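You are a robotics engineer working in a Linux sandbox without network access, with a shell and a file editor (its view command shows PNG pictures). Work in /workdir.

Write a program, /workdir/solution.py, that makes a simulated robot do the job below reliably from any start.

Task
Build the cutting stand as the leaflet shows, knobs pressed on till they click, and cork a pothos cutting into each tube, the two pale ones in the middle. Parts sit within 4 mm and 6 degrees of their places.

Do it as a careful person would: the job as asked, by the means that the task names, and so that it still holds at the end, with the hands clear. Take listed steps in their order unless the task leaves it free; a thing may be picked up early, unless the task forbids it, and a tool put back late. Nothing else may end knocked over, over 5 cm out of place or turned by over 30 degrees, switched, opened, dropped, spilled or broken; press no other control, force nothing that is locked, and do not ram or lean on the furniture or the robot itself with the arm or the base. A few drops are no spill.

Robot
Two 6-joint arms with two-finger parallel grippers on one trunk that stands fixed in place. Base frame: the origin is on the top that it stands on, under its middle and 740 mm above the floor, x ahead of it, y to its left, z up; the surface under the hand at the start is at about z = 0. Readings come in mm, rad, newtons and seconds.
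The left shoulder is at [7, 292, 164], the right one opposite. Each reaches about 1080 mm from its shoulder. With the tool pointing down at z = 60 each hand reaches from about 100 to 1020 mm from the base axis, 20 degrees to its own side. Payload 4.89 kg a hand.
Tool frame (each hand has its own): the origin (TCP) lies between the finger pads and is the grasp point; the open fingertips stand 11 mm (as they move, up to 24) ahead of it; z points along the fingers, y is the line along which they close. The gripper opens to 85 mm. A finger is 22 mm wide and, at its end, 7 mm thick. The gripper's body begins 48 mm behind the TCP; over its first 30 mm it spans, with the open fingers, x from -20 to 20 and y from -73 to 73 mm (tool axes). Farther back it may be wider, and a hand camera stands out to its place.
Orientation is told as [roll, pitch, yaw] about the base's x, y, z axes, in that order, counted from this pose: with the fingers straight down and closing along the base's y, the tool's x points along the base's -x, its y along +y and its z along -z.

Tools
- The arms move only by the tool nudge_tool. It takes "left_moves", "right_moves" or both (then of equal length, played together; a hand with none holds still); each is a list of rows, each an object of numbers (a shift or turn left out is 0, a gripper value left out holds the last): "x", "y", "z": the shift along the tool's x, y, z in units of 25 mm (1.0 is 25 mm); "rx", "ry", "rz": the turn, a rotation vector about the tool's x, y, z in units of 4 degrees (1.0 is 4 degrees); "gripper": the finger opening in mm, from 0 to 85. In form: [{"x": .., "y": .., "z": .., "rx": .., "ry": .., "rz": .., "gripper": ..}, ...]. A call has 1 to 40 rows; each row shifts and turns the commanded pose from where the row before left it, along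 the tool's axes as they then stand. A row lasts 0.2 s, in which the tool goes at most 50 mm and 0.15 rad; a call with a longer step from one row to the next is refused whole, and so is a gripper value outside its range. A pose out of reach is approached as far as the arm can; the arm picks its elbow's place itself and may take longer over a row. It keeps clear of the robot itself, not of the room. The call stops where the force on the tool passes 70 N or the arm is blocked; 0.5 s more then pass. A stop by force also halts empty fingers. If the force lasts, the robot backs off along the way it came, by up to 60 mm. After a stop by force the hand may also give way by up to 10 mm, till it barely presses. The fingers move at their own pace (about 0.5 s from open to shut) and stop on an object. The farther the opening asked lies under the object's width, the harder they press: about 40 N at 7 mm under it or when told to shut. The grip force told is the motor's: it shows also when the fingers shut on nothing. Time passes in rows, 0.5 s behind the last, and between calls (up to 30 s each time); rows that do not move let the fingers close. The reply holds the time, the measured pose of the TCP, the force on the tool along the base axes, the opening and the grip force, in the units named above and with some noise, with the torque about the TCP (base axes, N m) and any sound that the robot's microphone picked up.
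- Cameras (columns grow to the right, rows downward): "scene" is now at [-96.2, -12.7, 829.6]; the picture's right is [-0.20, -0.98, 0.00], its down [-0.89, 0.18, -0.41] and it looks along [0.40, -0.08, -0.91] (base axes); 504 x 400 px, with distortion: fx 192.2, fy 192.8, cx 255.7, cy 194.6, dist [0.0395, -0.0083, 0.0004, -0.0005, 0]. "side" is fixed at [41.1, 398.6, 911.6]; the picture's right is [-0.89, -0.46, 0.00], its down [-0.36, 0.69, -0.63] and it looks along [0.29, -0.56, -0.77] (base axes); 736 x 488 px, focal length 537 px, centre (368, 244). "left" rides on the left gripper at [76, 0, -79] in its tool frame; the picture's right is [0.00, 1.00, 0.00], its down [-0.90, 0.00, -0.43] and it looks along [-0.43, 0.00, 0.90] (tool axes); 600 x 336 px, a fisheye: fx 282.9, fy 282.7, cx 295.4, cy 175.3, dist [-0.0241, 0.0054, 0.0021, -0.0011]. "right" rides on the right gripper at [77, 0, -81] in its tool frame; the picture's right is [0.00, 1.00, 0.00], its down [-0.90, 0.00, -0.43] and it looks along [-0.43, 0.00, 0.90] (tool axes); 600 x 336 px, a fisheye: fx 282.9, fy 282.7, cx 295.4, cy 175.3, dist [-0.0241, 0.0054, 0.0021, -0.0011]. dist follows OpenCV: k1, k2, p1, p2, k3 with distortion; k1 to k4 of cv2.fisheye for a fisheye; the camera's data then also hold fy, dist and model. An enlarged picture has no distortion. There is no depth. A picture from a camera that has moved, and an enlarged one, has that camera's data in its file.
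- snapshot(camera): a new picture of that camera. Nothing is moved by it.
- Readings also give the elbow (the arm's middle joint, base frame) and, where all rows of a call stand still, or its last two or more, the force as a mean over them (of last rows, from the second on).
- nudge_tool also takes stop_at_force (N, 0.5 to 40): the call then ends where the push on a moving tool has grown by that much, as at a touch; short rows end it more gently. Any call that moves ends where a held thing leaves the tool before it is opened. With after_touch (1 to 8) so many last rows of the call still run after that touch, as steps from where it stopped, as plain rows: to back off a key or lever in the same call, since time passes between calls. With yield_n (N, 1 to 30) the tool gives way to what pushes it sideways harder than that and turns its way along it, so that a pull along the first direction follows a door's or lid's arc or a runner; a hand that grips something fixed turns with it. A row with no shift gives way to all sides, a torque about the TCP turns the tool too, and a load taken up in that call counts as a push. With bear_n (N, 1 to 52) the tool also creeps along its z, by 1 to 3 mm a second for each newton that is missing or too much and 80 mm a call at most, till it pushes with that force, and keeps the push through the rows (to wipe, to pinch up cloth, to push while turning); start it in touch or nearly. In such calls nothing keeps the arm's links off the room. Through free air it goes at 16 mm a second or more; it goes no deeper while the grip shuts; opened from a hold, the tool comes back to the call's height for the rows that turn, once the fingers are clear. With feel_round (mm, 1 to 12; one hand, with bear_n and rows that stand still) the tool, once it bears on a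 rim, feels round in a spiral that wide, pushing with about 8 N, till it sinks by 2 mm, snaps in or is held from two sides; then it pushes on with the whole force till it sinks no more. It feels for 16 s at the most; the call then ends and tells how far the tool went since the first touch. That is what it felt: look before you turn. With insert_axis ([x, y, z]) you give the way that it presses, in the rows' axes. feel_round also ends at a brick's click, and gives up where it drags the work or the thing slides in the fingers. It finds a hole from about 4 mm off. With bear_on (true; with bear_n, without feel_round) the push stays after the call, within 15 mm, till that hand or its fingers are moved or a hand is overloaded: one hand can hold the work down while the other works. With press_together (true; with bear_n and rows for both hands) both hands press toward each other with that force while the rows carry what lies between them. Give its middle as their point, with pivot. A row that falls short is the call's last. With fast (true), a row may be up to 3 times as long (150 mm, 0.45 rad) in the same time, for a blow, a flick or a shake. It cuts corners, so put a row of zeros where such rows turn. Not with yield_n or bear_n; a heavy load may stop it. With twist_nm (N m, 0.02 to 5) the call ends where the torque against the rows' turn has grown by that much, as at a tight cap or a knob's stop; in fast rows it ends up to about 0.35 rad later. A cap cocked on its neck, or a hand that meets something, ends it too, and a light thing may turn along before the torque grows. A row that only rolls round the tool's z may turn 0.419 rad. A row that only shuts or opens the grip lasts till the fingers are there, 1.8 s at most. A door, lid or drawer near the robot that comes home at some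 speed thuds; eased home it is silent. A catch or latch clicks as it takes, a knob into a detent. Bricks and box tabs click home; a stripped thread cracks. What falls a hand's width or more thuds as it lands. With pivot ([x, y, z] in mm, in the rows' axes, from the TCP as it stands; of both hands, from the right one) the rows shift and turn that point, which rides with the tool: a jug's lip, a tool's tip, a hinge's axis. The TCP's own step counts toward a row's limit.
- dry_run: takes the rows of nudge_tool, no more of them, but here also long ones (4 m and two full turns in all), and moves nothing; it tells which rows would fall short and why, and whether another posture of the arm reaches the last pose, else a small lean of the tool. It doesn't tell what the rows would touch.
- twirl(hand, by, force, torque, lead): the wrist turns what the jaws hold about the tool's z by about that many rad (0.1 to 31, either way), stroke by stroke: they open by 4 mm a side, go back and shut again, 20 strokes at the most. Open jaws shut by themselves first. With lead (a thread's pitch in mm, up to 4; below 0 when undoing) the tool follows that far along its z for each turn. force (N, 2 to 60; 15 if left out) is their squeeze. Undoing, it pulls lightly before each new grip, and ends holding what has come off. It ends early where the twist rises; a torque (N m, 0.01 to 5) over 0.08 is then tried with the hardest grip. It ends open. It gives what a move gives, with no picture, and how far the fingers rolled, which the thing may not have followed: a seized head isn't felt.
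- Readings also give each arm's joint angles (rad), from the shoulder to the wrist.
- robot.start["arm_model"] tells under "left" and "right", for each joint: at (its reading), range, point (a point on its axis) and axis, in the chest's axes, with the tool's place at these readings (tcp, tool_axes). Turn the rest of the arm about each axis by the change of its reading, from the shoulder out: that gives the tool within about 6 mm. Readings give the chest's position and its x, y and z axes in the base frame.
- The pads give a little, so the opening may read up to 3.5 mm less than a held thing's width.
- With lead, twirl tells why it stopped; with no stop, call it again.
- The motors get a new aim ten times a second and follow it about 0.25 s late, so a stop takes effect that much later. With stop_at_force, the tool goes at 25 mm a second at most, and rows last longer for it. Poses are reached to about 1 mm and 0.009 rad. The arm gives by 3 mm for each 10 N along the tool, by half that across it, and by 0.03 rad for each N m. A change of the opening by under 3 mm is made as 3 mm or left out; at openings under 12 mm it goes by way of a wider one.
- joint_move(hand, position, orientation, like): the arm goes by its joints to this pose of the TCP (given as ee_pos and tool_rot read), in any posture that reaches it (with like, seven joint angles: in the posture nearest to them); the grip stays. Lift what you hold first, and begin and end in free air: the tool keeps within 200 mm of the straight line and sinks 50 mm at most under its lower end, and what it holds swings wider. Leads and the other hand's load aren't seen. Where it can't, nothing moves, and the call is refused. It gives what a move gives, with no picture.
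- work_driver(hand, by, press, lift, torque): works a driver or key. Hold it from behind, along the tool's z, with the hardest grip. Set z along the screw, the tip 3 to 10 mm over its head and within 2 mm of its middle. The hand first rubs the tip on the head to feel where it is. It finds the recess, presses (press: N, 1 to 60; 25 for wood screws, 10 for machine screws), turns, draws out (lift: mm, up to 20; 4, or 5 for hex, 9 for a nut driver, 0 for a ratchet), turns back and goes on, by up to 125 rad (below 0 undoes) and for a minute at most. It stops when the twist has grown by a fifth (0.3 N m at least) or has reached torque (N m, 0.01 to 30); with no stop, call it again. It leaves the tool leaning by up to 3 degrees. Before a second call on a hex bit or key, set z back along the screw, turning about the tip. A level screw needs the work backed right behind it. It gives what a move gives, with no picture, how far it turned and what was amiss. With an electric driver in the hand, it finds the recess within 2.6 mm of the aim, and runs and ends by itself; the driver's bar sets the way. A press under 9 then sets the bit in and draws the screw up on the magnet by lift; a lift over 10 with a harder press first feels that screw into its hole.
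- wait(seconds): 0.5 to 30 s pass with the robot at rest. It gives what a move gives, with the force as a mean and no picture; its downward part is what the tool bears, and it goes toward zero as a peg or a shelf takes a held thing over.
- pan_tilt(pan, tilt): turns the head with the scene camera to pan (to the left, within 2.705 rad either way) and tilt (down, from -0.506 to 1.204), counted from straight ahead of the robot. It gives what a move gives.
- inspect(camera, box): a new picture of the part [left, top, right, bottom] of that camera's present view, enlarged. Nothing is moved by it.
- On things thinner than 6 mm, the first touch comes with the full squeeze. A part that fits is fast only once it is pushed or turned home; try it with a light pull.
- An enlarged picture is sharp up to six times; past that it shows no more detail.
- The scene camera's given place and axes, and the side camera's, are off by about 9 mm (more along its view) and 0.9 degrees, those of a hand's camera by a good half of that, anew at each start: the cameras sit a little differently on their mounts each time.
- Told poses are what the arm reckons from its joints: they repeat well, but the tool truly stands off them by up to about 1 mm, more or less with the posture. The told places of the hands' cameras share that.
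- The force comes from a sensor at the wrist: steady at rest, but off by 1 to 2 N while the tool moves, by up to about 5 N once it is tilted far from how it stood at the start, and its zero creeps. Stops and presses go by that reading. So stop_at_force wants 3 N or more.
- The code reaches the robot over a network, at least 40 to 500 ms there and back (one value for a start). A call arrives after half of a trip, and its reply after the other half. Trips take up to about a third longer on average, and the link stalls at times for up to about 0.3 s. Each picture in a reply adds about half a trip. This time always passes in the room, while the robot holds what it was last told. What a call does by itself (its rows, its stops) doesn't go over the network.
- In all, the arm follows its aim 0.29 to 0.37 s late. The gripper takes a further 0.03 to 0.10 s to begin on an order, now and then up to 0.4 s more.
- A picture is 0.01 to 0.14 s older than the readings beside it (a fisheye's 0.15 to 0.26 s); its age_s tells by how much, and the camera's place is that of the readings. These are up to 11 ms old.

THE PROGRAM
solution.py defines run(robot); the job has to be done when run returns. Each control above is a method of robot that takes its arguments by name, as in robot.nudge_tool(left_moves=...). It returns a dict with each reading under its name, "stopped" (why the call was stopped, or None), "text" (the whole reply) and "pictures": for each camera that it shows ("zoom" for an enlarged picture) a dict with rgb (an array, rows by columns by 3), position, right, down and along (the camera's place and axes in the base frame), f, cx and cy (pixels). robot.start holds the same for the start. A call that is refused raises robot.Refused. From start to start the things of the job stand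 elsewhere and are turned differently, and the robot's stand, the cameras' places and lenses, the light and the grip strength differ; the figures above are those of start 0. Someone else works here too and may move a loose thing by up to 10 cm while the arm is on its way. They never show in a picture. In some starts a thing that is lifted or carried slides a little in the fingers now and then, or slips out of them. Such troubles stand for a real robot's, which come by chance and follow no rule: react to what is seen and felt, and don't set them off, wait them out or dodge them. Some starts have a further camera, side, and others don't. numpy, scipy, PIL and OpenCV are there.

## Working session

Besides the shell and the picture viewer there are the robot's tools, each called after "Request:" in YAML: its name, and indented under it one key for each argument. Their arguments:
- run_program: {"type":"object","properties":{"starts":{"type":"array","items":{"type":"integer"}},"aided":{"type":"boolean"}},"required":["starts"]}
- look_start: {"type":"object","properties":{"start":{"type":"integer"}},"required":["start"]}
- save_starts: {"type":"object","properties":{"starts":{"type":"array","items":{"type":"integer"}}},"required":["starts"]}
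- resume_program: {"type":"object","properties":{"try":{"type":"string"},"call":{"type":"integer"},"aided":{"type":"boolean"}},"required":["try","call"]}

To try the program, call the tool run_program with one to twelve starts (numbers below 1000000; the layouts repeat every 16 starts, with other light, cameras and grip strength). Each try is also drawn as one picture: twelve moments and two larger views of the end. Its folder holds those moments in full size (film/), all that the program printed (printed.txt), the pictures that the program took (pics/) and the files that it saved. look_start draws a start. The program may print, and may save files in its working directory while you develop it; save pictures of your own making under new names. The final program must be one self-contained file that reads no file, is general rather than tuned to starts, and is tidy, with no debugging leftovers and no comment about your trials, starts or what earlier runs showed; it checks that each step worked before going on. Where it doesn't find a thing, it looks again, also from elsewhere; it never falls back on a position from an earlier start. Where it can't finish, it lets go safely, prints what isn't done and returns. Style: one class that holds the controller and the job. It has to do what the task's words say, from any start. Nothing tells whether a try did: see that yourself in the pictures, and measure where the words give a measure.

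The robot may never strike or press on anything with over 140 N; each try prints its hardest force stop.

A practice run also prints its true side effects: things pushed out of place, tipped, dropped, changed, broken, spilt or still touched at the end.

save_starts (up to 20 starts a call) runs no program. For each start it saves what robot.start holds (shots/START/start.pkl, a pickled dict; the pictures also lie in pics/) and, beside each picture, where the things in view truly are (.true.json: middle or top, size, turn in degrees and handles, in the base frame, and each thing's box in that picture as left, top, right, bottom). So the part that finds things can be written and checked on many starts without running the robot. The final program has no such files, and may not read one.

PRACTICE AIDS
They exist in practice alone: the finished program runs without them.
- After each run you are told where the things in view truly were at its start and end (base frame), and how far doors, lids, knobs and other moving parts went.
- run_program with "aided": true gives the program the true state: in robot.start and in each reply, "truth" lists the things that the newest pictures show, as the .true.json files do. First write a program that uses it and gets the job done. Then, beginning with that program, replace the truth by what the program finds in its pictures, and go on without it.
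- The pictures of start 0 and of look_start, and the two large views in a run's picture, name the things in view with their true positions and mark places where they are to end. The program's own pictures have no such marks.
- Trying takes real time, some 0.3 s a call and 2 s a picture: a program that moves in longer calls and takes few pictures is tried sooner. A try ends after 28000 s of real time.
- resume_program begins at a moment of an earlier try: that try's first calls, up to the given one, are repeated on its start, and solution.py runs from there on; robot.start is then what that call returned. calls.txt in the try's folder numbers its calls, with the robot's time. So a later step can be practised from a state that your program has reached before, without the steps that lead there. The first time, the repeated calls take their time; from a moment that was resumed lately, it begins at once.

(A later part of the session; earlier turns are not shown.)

View /workdir/v/a.png

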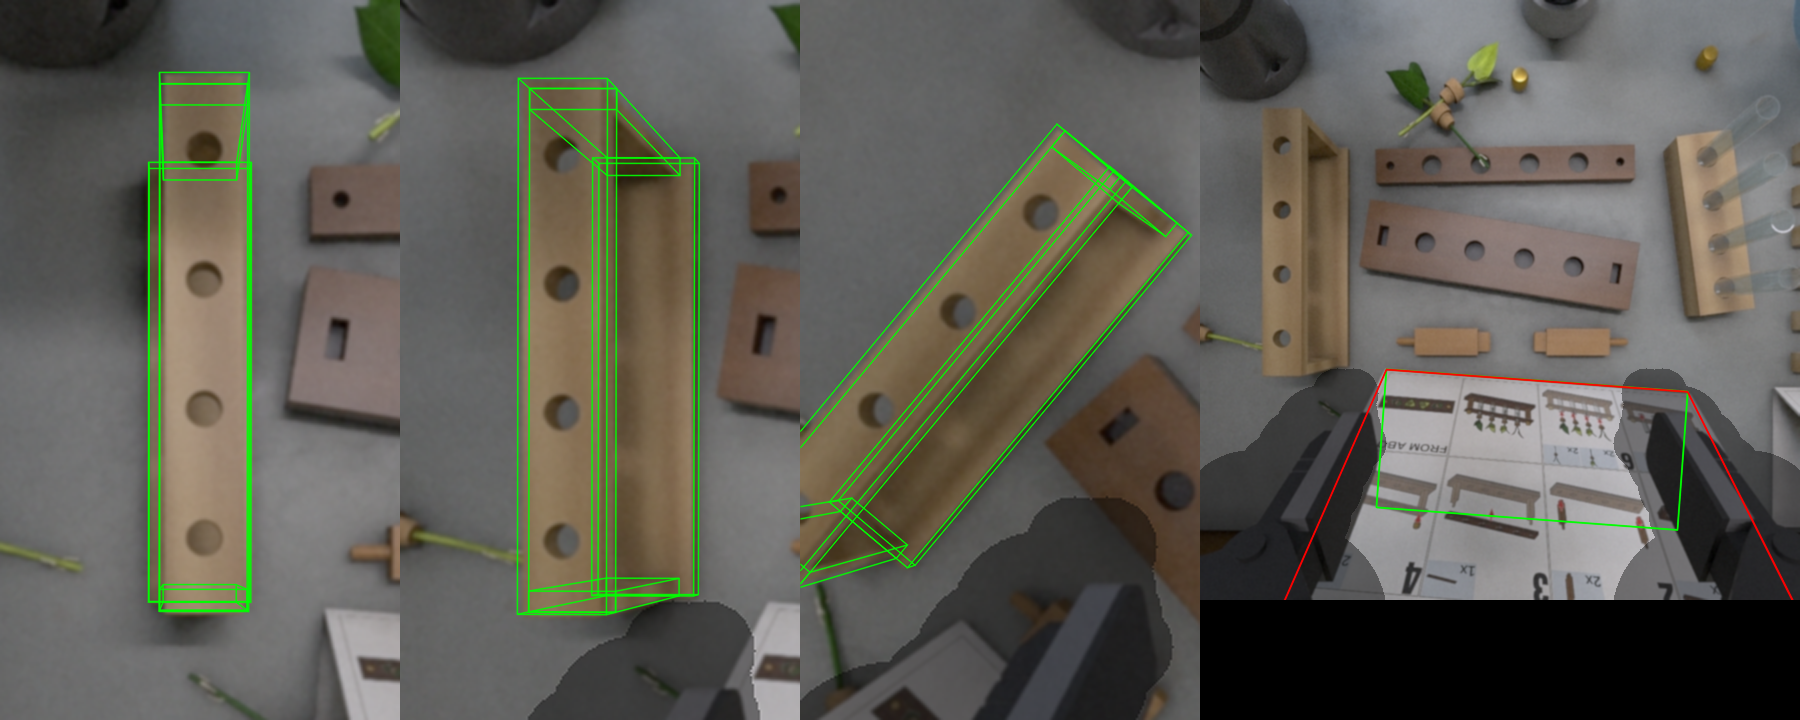

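```bash
cd /workdir; ls dev v runs | head -100
```

```text
dev:
data.py
exp_base.py
fake.py
meas.py
mont.py
p1_geom.py
p2_vision.py
p3_parts.py
p5_motion.py
survey_run.py
vt.py

runs:
003_start6
004_start6
005_start3
006_start19
007_start4
008_start0
008_start1
008_start2
008_start4
008_start5
008_start7
008_start8
008_start9
009_start10
009_start11
009_start12
009_start13
009_start14
009_start15
009_start3
009_start6

v:
a.png
b.png
scene0.png
scene1.png
side0.png
side1.png
side2.png
side3.png
```

```bash
cd /workdir/dev; cat p1_geom.py
```

```text
"""Builds the cutting stand of the leaflet and corks a pothos cutting into each tube.

Lengths are in mm, angles in rad unless a name says degrees. A pose is a 4 x 4 matrix in the base frame.
"""
import itertools
from types import SimpleNamespace

import cv2
import numpy as np
from scipy import ndimage
from scipy.spatial.transform import Rotation

X, Y, Z = np.eye(3)
HANDS = ("left", "right")
FINGERS_DOWN = np.diag([-1.0, 1.0, -1.0])


# ---------------------------------------------------------------- poses

def unit(v):
    return v / (np.linalg.norm(v, axis=-1, keepdims=True) + 1e-12)


def turn(axis, degrees):
    return Rotation.from_rotvec(unit(np.asarray(axis, float)) * np.radians(degrees)).as_matrix()


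def pose(place=(0, 0, 0), axes=None):
    T = np.eye(4)
    T[:3, 3] = place
    if axes is not None:
        T[:3, :3] = axes
    return T


def flat_pose(x, y, z, degrees):
    return pose((x, y, z), turn(Z, degrees))


def yaw_of(T):
    return np.degrees(np.arctan2(T[1, 0], T[0, 0]))


def carry(T, points):
    """Points given in the frame T, told in T's parent frame."""
    return np.asarray(points, float) @ T[:3, :3].T + T[:3, 3]


def shifted(T, by):
    T = T.copy()
    T[..., :3, 3] += by
    return T


def axes_along(z, x_hint=X):
    """Right-handed axes with the given z, and x as near the hint as can be."""
    z = unit(np.asarray(z, float))
    y = np.cross(z, x_hint)
    y = unit(y if np.linalg.norm(y) > 1e-3 else np.cross(z, np.roll(x_hint, 1) + 0.1))
    return np.column_stack([np.cross(y, z), y, z])


def angle_between(a, b):
    return np.degrees(np.arccos(np.clip(np.sum(unit(a) * unit(b), axis=-1), -1, 1)))


def apart(A, B):
    """Distance (mm) and turn (degrees) between two poses."""
    return (np.linalg.norm(A[:3, 3] - B[:3, 3]),
            np.degrees(Rotation.from_matrix(A[:3, :3].T @ B[:3, :3]).magnitude()))


def between(A, B, shares):
    """Poses at these shares of the straight way from A to B."""
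    shares = np.asarray(shares, float)[:, None]
    spin = Rotation.from_matrix(A[:3, :3].T @ B[:3, :3]).as_rotvec()
    T = np.tile(np.eye(4), (len(shares), 1, 1))
    T[:, :3, :3] = A[:3, :3] @ Rotation.from_rotvec(shares * spin).as_matrix()
    T[:, :3, 3] = A[:3, 3] + shares * (B[:3, 3] - A[:3, 3])
    return T


# ---------------------------------------------------------------- the arm and what it may hit

def make_arm(hand, start):
    model = start["arm_model"][hand]
    point, axis = np.array(model["point"]), np.array(model["axis"])
    across = axis[1]
    upper = point[3] - point[0] - across * ((point[3] - point[0]) @ across)
    wrist = abs((point[6] - point[5]) @ axis[5])
    return SimpleNamespace(
        sign=1 if hand == "right" else -1, base=point[0] + start["chest position"],
        limits=np.array(model["range"])[[0, 1, 3, 4, 5, 6]], upper=np.linalg.norm(upper),
        fore=np.linalg.norm(point[4] - point[3]), side=abs((point[5] - point[0]) @ across), wrist=wrist,
        tool=abs((model["tcp"] - point[5]) @ axis[6]))


def joints_for(arm, T):
    """Joint angles for tool poses (n, 4, 4), elbow up, and which of them are well within the arm's range."""
    x, z = T[:, :3, 0], T[:, :3, 2]
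    wrist = T[:, :3, 3] - arm.tool * z - arm.base
    out2 = wrist[:, 0] ** 2 + wrist[:, 1] ** 2 - arm.side ** 2
    out = np.sqrt(np.maximum(out2, 1))
    swing = np.arctan2(wrist[:, 1], wrist[:, 0]) - np.arctan2(arm.sign * arm.side, out)
    swing = (swing + np.pi) % (2 * np.pi) - np.pi
    ahead = np.column_stack([np.cos(swing), np.sin(swing), 0 * swing])
    across = np.cross(Z, ahead)
    bend = np.arccos(np.clip(arm.sign * np.sum(across * z, 1), -1, 1))
    pitch = np.arctan2(-np.sum(z * ahead, 1), -z[:, 2])
    link = ahead * np.cos(pitch)[:, None] - Z * np.sin(pitch)[:, None]
    r, h = out - arm.wrist * np.cos(pitch), wrist[:, 2] + arm.wrist * np.sin(pitch)
    cosine = (r * r + h * h - arm.upper ** 2 - arm.fore ** 2) / (2 * arm.upper * arm.fore)
    elbow = np.arccos(np.clip(cosine, -1, 1))
    lift = np.arctan2(r, h) - np.arctan2(arm.fore * np.sin(elbow), arm.upper + arm.fore * np.cos(elbow))
    low = arm.limits[3, 0] - 0.15
    nod = (lift + elbow - pitch - low) % (2 * np.pi) + low
    roll = arm.sign * np.arctan2(-np.sum(x * np.cross(z, link), 1), -np.sum(x * link, 1))
    Q = np.column_stack([arm.sign * swing, lift, elbow, nod, bend, roll])
    inside = np.all((Q > arm.limits[:, 0] + 0.08) & (Q < arm.limits[:, 1] - 0.08), axis=1)
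    return Q, inside & (out2 > 70 ** 2) & (elbow > 0.3) & (np.sin(bend) > 0.35)


def arm_at(arm, Q):
    """Tool poses and the places of the arm's joints for joint angles (n, 6)."""
    swing, lift, elbow, nod, bend, roll = (Q[:, [k]] for k in range(6))
    ahead = np.hstack([np.cos(swing), arm.sign * np.sin(swing), 0 * swing])
    side = arm.sign * np.cross(Z, ahead)
    knee = arm.base + arm.upper * (ahead * np.sin(lift) + Z * np.cos(lift))
    fore = knee + arm.fore * (ahead * np.sin(lift + elbow) + Z * np.cos(lift + elbow))
    pitch = lift + elbow - nod
    link = ahead * np.cos(pitch) - Z * np.sin(pitch)
    z = side * np.cos(bend) - (ahead * np.sin(pitch) + Z * np.cos(pitch)) * np.sin(bend)
    x = -link * np.cos(roll) - arm.sign * np.cross(z, link) * np.sin(roll)
    wrist = fore + arm.side * side + arm.wrist * link
    T = np.tile(np.eye(4), (len(Q), 1, 1))
    T[:, :3] = np.stack([x, np.cross(z, x), z, wrist + arm.tool * z], axis=2)
    return T, SimpleNamespace(side=side, knee=knee, fore=fore, link=link, wrist=wrist, z=z)


def arm_rods(arm, joints):
    """The arm up to the gripper as (from, to, radius, number of balls)."""
    j, base = joints, arm.base + 0 * joints.side
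    return [(base + 70 * j.side, base + 150 * j.side, 62, 3),
            (base + 138 * j.side, j.knee + 138 * j.side, 50, 9),
            (j.knee + 150 * j.side, j.knee + 10 * j.side, 62, 4),
            (j.knee + 7 * j.side, j.fore + 7 * j.side, 43, 10),
            (j.fore - 15 * j.side, j.fore + arm.side * j.side, 44, 5),
            (j.wrist - (arm.wrist + 18) * j.link, j.wrist, 43, 4),
            (j.wrist - 18 * j.z, j.wrist + 75 * j.z, 42, 4)]


def fingertip(opening):
    """How far the fingertips stand ahead of the TCP at this opening."""
    return 24.3 - 57.15 + np.sqrt(57.15 ** 2 - (opening / 2 - 6.2) ** 2)


def pad_balls(opening):
    """The finger ends as balls (x, y, z, radius) in the tool frame."""
    tip, half, balls = fingertip(opening), opening / 2, []
    for s in (-1, 1):
        balls += [(x, s * (half + y), tip - 1.2, 1.2) for x in (-9.8, 9.8) for y in (1.2, 5.8)]
        balls += [(x, s * (half + 3.5), tip - 3.5, 3.5) for x in (-7.5, -2.5, 2.5, 7.5)]
        balls += [(x, s * (half + 7), tip - z, 7) for x in (-4.5, 4.5) for z in (12, 21, 30)]
    return np.array(balls)


def hand_balls(opening):
    """The gripper behind the finger ends, with its camera, as balls in the tool frame."""
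    tip, half = fingertip(opening), opening / 2
    balls = [(0, 0, -118, 40), (0, 0, -145, 40), (-44, 0, -94, 20), (-44, 0, -114, 20), (80, 0, -100, 23),
             (52, 0, -117, 13), (0, 0, -67, 22)]
    for s in (-1, 1):
        knuckle = np.array([0, s * (half + 24), tip - 49])
        outer = np.array([0, s * (59 + 0.11 * opening), -72 - 0.18 * opening])
        balls += [(*(knuckle + k * (outer - knuckle)), 9) for k in (0, 0.33, 0.67, 1)]
        balls += [(x, s * (half + 8), tip - 42, 9) for x in (-7, 7)]
        balls += [(x, s * (half / 2 + 11), tip / 2 - 55, 9) for x in (-11, 11)]
        balls += [(0, s * 20, -70, 23), (0, s * 26, -90, 23)]
    return np.array(balls, float)


def placed_balls(T, balls):
    return balls[:, :3] @ T[:, :3, :3].transpose(0, 2, 1) + T[:, None, :3, 3]


def block(T, half, rounding=0.0):
    """An obstacle: a box about the pose T, grown by a radius."""
    return T, np.asarray(half, float), rounding


def rod(a, b, radius):
    a, b = np.asarray(a, float), np.asarray(b, float)
    return block(pose((a + b) / 2, axes_along(b - a + 1e-6)), (0, 0, np.linalg.norm(b - a) / 2), radius)


def gap(centres, radii, blocks):
    """The least distance between each set of balls (n, m, 3) and the blocks."""
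    least = np.full(len(centres), 1e3)
    if not centres.size:
        return least
    middle = centres.mean(1)
    spread = (np.linalg.norm(centres - middle[:, None], axis=2) + radii).max(1)
    for T, half, rounding in blocks:
        rough = np.linalg.norm(np.maximum(np.abs((middle - T[:3, 3]) @ T[:3, :3]) - half, 0), axis=1)
        near = np.flatnonzero(rough - spread - rounding < 60)
        if len(near):
            q = np.abs((centres[near] - T[:3, 3]) @ T[:3, :3]) - half
            d = np.linalg.norm(np.maximum(q, 0), axis=2) + np.minimum(q.max(2), 0) - rounding - radii
            least[near] = np.minimum(least[near], d.min(1))
    return least


def rod_gap(centres, radii, a, b, radius):
    """The least distance between each set of balls and its own rod from a to b."""
    along = (b - a)[:, None]
    share = np.clip(np.sum((centres - a[:, None]) * along, 2) / np.sum(along * along, 2), 0, 1)
    return (np.linalg.norm(centres - a[:, None] - share[..., None] * along, axis=2) - radii - radius).min(1)


def trunk_blocks(arms):
    """The head's mast and the feet of the arms."""
    blocks = [rod((0, 0, 0), (0, 0, 30), 50), block(pose((-18, 0, 78)), (92, 28, 22), 4),
              rod((0, 0, 90), (-155, 0, 760), 26), rod((-130, 0, 830), (-130, 0, 880), 80)]
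    for arm in arms:
        blocks += [rod(arm.base * (1, 1, 0), arm.base + 10 * Z, 62), rod(arm.base * (1, 1, 0) - 30 * Z, arm.base * (1, 1, 0), 78)]
    return blocks
```

```bash
cd /workdir/dev; cat p2_vision.py p3_parts.py
```

```text
# ---------------------------------------------------------------- pictures

NARROW, WIDE = (180, 55, 410, 285), (130, 0, 460, 330)

# Colours after white balance: least and greatest hue in degrees, least saturation.
TINTS = {"walnut": (52, 115, 0.10), "beech": (36, 56, 0.26), "pine": (26, 48, 0.20), "cork": (28, 52, 0.22),
         "brass": (8, 28, 0.45), "green": (-48, 3, 0.20), "dark": (-48, -17, 0.20), "pale": (-15, 3, 0.25),
         "skirting": (30, 62, 0.75)}


def told_camera(picture):
    axes = np.column_stack([picture["right"], picture["down"], picture["along"]])
    return pose(picture["position"], Rotation.from_matrix(axes).as_matrix())


def colour_cast(rgb):
    """The colour of the grey top, which fills most of a picture from above."""
    logs = np.log(cv2.blur(rgb.astype(np.float32), (5, 5))[::4, ::4].reshape(-1, 3) + 1)
    logs = logs[logs[:, 1] > np.median(logs[:, 1]) - 0.5]
    logs -= logs[:, [1]]
    middle = np.median(logs, 0)
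    for width in (0.1, 0.05, 0.04):
        off = np.linalg.norm(logs - middle, axis=1)
        middle = logs[off <= max(width, off.min())].mean(0)
    return np.exp(middle)


def make_view(picture, eye, hidden=()):
    """A picture with its camera; hidden lists sets of balls (x, y, z, radius) whose outlines are masked out."""
    if eye.cast is None:
        eye.cast = colour_cast(picture["rgb"])
    rgb = cv2.GaussianBlur((picture["rgb"] / eye.cast).astype(np.float32), (0, 0), 0.8)
    view = SimpleNamespace(rgb=rgb, told=told_camera(picture), eye=eye, f=picture["f"], maps={},
                           centre=np.array([picture["cx"], picture["cy"]]) - 0.5, seen=np.ones(rgb.shape[:2], np.uint8))
    for balls in hidden:
        uv, depth = project(view, balls[:, :3])
        for middle, z, radius in zip(uv, depth, balls[:, 3]):
            if z > 1.5 * radius and np.abs(middle).max() < 5000:
                cv2.circle(view.seen, tuple(middle.astype(int)), int(radius * view.f / z) + 1, 0, -1)
    return view


def camera(view):
    return view.told @ view.eye.fix


def project(view, points):
    C = camera(view)
    local = (np.asarray(points, float) - C[:3, 3]) @ C[:3, :3]
    depth = local[..., 2]
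    return local[..., :2] * (view.f / np.maximum(depth, 1))[..., None] + view.centre, depth


def sample(image, uv):
    """The image's values at these pixels; zero outside."""
    flat = uv.reshape(-1, 2).astype(np.float32)
    count = len(flat)
    flat = np.pad(np.clip(flat, -9, 9999), ((0, 1024 - count % 1024), (0, 0))).reshape(-1, 1024, 2)
    values = cv2.remap(image, flat, None, cv2.INTER_LINEAR)
    return values.reshape(-1, *image.shape[2:])[:count].reshape(uv.shape[:-1] + image.shape[2:])


def ramp(value, low, high):
    return np.clip((value - low) / (high - low), 0, 1)


def tint(view, name):
    """How well each pixel has this colour, from 0 to 1."""
    if "hue" not in view.maps:
        r, g, b = np.moveaxis(cv2.GaussianBlur(view.rgb, (0, 0), 0.6), 2, 0)
        view.maps["hue"] = np.degrees(np.arctan2(r - g, g - b))
        view.maps["saturation"] = np.hypot(r - g, g - b) / ((r + g + b) / 3 + 8)
    if name not in view.maps:
        low, high, least = TINTS[name]
        hue = view.maps["hue"]
        view.maps[name] = (ramp(hue, low - 3, low + 3) * ramp(-hue, -high - 3, -high + 3)
                           * ramp(view.maps["saturation"], 0.6 * least, 1.4 * least)).astype(np.float32)
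    return view.maps[name]


def tint_at(views, name, points):
    """The mean of a colour's map at these points over the views that see them, and the number of those views."""
    total = count = 0
    for view in views:
        uv = project(view, points)[0]
        seen = sample(view.seen, uv)
        total, count = total + seen * sample(tint(view, name), uv), count + seen.astype(np.float32)
    return total / np.maximum(count, 1), count


# ---------------------------------------------------------------- shapes and their edges

def brick(x, y, z):
    """The corners of a box, from its ranges along the three axes."""
    return np.array(list(itertools.product(x, y, z)), float)


def lathe(*profile, sides=32):
    """The corners of a convex turned body about z, from (z, radius) pairs."""
    a = np.arange(sides) * 2 * np.pi / sides
    return np.vstack([np.column_stack([r * np.cos(a), r * np.sin(a), z + 0 * a]) for z, r in profile])


def oblong(x, y, length, width, z, hole=False):
    """Points round a level rectangle, each with the direction that leads off the material."""
    marks = []
    for s in (-1, 1):
        marks += [(x + k, y + s * width / 2, z, 0, s, 0) for k in np.linspace(2 - length / 2, length / 2 - 2, int(length / 4) + 4)]
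        marks += [(x + s * length / 2, y + k, z, s, 0, 0) for k in np.linspace(2 - width / 2, width / 2 - 2, int(width / 4) + 4)]
    return np.array(marks, float) * (1, 1, 1, *[-1 if hole else 1] * 3)


def bore(x, y, diameter, z):
    """Points round a level round hole, each with the direction that leads off the material."""
    a = np.arange(24) * np.pi / 12
    out = np.column_stack([np.cos(a), np.sin(a), 0 * a])
    return np.hstack([(x, y, z) + out * diameter / 2, -out])


def outline(shape, T, view, spacing=4.0):
    """Points of the shape's outline as this view sees it, and the picture's direction out of the shape at each."""
    hulls, found = [], []
    for solid in shape.solids:
        corners = carry(T, solid)
        uv, depth = project(view, corners)
        if depth.min() < 20:
            return np.zeros((0, 3)), np.zeros((0, 2))
        order = cv2.convexHull(uv.astype(np.float32), returnPoints=False)[:, 0]
        sides = np.roll(uv[order], -1, 0) - uv[order]
        hulls.append((corners[order], uv[order], np.linalg.norm(sides, axis=1), unit(sides[:, ::-1] * (1, -1))))
    for k, (corners, uv, lengths, normals) in enumerate(hulls):
        ends = np.r_[0, np.cumsum(lengths)]
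        marks = np.arange(spacing / 2, ends[-1], spacing)
        side = np.searchsorted(ends, marks) - 1
        share = ((marks - ends[side]) / lengths[side])[:, None]
        points = corners[side] + share * (np.roll(corners, -1, 0) - corners)[side]
        at, keep = project(view, points)[0] + 2 * normals[side], np.ones(len(marks), bool)
        for _, uv2, _, normals2 in hulls[:k] + hulls[k + 1:]:
            keep &= np.einsum("ijk,jk->ij", at[:, None] - uv2, normals2).max(1) > 0.5
        found.append((points[keep], normals[side][keep]))
    return np.vstack([p for p, _ in found]), np.vstack([n for _, n in found])


def face_edges(shape, T, view):
    """Points of the edges of the shape's top face, and the picture's direction off the face at each."""
    points = carry(T, shape.edges[:, :3])
    along = np.cross(shape.edges[:, 3:], Z) @ T[:3, :3].T
    uv = project(view, points)[0]
    normals = unit(project(view, points + along)[0] - uv)[:, ::-1] * (1, -1)
    out = project(view, points + shape.edges[:, 3:] @ T[:3, :3].T)[0] - uv
    return points, normals * np.sign(np.sum(normals * out, 1))[:, None]


def in_sight(view, points, blocks):
    """Which of the points no block hides from the camera."""
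    clear = np.ones(len(points), bool)
    for T, half, rounding in blocks:
        start = (camera(view)[:3, 3] - T[:3, 3]) @ T[:3, :3]
        way = (points - T[:3, 3]) @ T[:3, :3] - start + 1e-9
        a, b = (-half - rounding - start) / way, (half + rounding - start) / way
        enter, leave = np.minimum(a, b).max(1), np.maximum(a, b).min(1)
        clear &= ~((enter < leave) & (enter > 0) & (enter < 1 - 3 / np.linalg.norm(way, axis=1)))
    return clear


def edge_marks(shape, T, view, reach, screens=()):
    """Searches the picture across each of the shape's edges, this many mm either way.

    Gives the points, their directions in the picture, where the edge was found and how distinct it is.
    """
    points, normals = face_edges(shape, T, view) if hasattr(shape, "edges") else outline(shape, T, view)
    uv, depth = project(view, points)
    span = int(np.clip(reach * view.f / max(np.median(depth), 20), 2, 40)) if len(points) else 2
    steps = np.arange(-span - 4, span + 5)
    lines = uv[:, None] + steps[:, None] * normals[:, None]
    keep = sample(view.seen, lines[:, ::2]).all(1) & (depth > 20) & in_sight(view, points, screens)
    points, normals, uv, lines = points[keep], normals[keep], uv[keep], lines[keep]
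    colours, own = sample(view.rgb, lines), sample(tint(view, shape.tint), lines)
    if hasattr(shape, "edges"):
        change = colours[:, 5:-3] - colours[:, 3:-5]
        grey = change.mean(2, keepdims=True)
        slope = np.sqrt(grey[..., 0] ** 2 + 6 * np.sum((change - grey) ** 2, 2))
        light = colours.mean(2) + 12
        inner = ramp(light[:, :-8] / np.median(light[:, :3], axis=1, keepdims=True), 0.55, 0.85)
        merit = ramp(slope / light[:, :-8], 0.03, 0.3) * inner * (own[:, :-8] + own[:, 1:-7]) / 2
    else:
        chroma = colours - colours.mean(2, keepdims=True)
        chroma /= colours.mean(2, keepdims=True) + 12
        slope = np.linalg.norm(chroma[:, 5:-3] - chroma[:, 3:-5], axis=2)
        step = (own[:, :-8] + own[:, 1:-7] + own[:, 2:-6] - own[:, 6:-2] - own[:, 7:-1] - own[:, 8:]) / 3
        merit = np.maximum(step, 0)
    merit = merit * (0.75 + 0.25 * slope / (slope.max(1, keepdims=True, initial=0) + 1e-6))
    best = np.argmax(merit * np.exp(-0.3 * (steps[4:-4] / span) ** 2), axis=1)
    rows = np.arange(len(best))
    near = np.clip(best[:, None] + np.arange(-2, 3), 0, 2 * span)
    weights = slope[rows[:, None], near] ** 3 + 1e-12
    offset = np.sum(weights * near, 1) / weights.sum(1) - span
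    return SimpleNamespace(view=view, local=carry(np.linalg.inv(T), points), normals=normals,
                           found=uv + offset[:, None] * normals, weight=ramp(merit[rows, best], 0.15, 0.6))


def mark_errors(marks, T):
    """Each mark's error in pixels, and its change with a twist of the shape and with one of the camera."""
    C, points = camera(marks.view), carry(T, marks.local)
    local = (points - C[:3, 3]) @ C[:3, :3]
    error = np.sum((marks.found - project(marks.view, points)[0]) * marks.normals, 1)
    slant = np.sum(marks.normals * local[:, :2], 1) / local[:, 2]
    change = np.column_stack([marks.normals, -slant]) * (marks.view.f / local[:, [2]])
    world = change @ C[:3, :3].T
    return (error, np.hstack([world, np.cross(points - T[:3, 3], world)]), -np.hstack([change, np.cross(local, change)]))


def twisted(T, twist):
    return pose(T[:3, 3] + twist[:3], Rotation.from_rotvec(twist[3:]).as_matrix() @ T[:3, :3])


def trust(error, weight):
    """Weights that leave out stray edges."""
    width = max(1.0, 1.8 * np.median(np.abs(error[weight > 0.3]))) if np.any(weight > 0.3) else 1.0
    return weight / (1 + (error / width) ** 2) ** 2


ON_TOP = np.eye(6)[:, [0, 1, 5]]
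FREE = np.eye(6)


def fit(shape, T, views, freedom, reaches=(8, 4, 2), screens=(), extra=None):
    """Moves the pose, along the twists in the columns of freedom, till the shape's edges lie on the pictures'.

    Gives the pose and the share of the edges in sight that agree with it.
    """
    damping = freedom.T @ np.diag([0.05] * 3 + [30] * 3) @ freedom
    for reach in reaches:
        marks = [edge_marks(shape, T, view, reach, screens) for view in views]
        marks += extra(T, reach) if extra else []
        weight = np.concatenate([m.weight for m in marks])
        if np.sum(weight) < 6:
            return T, 0.0
        for _ in range(4):
            error, change, _ = map(np.concatenate, zip(*(mark_errors(m, T) for m in marks)))
            change = change @ freedom
            weighted = change.T * trust(error, weight)
            T = twisted(T, freedom @ np.linalg.solve(weighted @ change + damping, weighted @ error))
    pixel = np.concatenate([project(m.view, carry(T, m.local))[1] / m.view.f for m in marks])
    return T, float(np.mean((weight > 0.3) & (np.abs(error) < 1.2 + 0.5 / pixel)))


def calibrate(eye, views, things, reaches=(10, 6, 4, 2.5, 2)):
    """Finds how the camera truly sits on its mount, from flat (shape, pose) things seen in several of its views.

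    Gives the things' poses.
    """
    poses, size = [T for _, T in things], 6 + 3 * len(things)
    belief = np.diag([1 / 4 ** 2] * 2 + [1 / 9 ** 2] + [1 / 0.008 ** 2] * 3 + [1e-3] * (size - 6)) * 10
    for reach in reaches:
        marks = [(k, edge_marks(shape, poses[k], view, reach)) for k, (shape, _) in enumerate(things) for view in views]
        weight = np.concatenate([m.weight for _, m in marks])
        for _ in range(4):
            errors, changes = [], []
            for k, m in marks:
                error, of_thing, of_camera = mark_errors(m, poses[k])
                change = np.zeros((len(error), size))
                change[:, :6], change[:, 6 + 3 * k:9 + 3 * k] = of_camera, of_thing @ ON_TOP
                errors.append(error)
                changes.append(change)
            error, change = np.concatenate(errors), np.vstack(changes)
            weighted = change.T * trust(error, weight)
            now = np.r_[eye.fix[:3, 3], Rotation.from_matrix(eye.fix[:3, :3]).as_rotvec(), np.zeros(size - 6)]
            step = np.linalg.solve(weighted @ change + belief, weighted @ error - belief @ now)
            eye.fix = eye.fix @ twisted(np.eye(4), step[:6])
            poses = [twisted(T, ON_TOP @ step[6 + 3 * k:9 + 3 * k]) for k, T in enumerate(poses)]
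    return poses


# ---------------------------------------------------------------- the parts

SOCKETS = (-99.0, -33.0, 33.0, 99.0)
POSTS = (-155.0, 155.0)

# Plinth and rail: x runs along them, z = 0 is their underside.
PLINTH = SimpleNamespace(tint="walnut", size=(360, 90, 28), edges=np.vstack(
    [oblong(0, 0, 360, 90, 28)] + [bore(x, 0, 27, 28) for x in SOCKETS] + [oblong(x, 0, 13, 27, 28, True) for x in POSTS]))
RAIL = SimpleNamespace(tint="walnut", size=(350, 46, 15), edges=np.vstack(
    [oblong(0, 0, 350, 46, 15)] + [bore(x, 0, 27, 15) for x in SOCKETS] + [bore(x, 0, 12, 15) for x in POSTS]))
```

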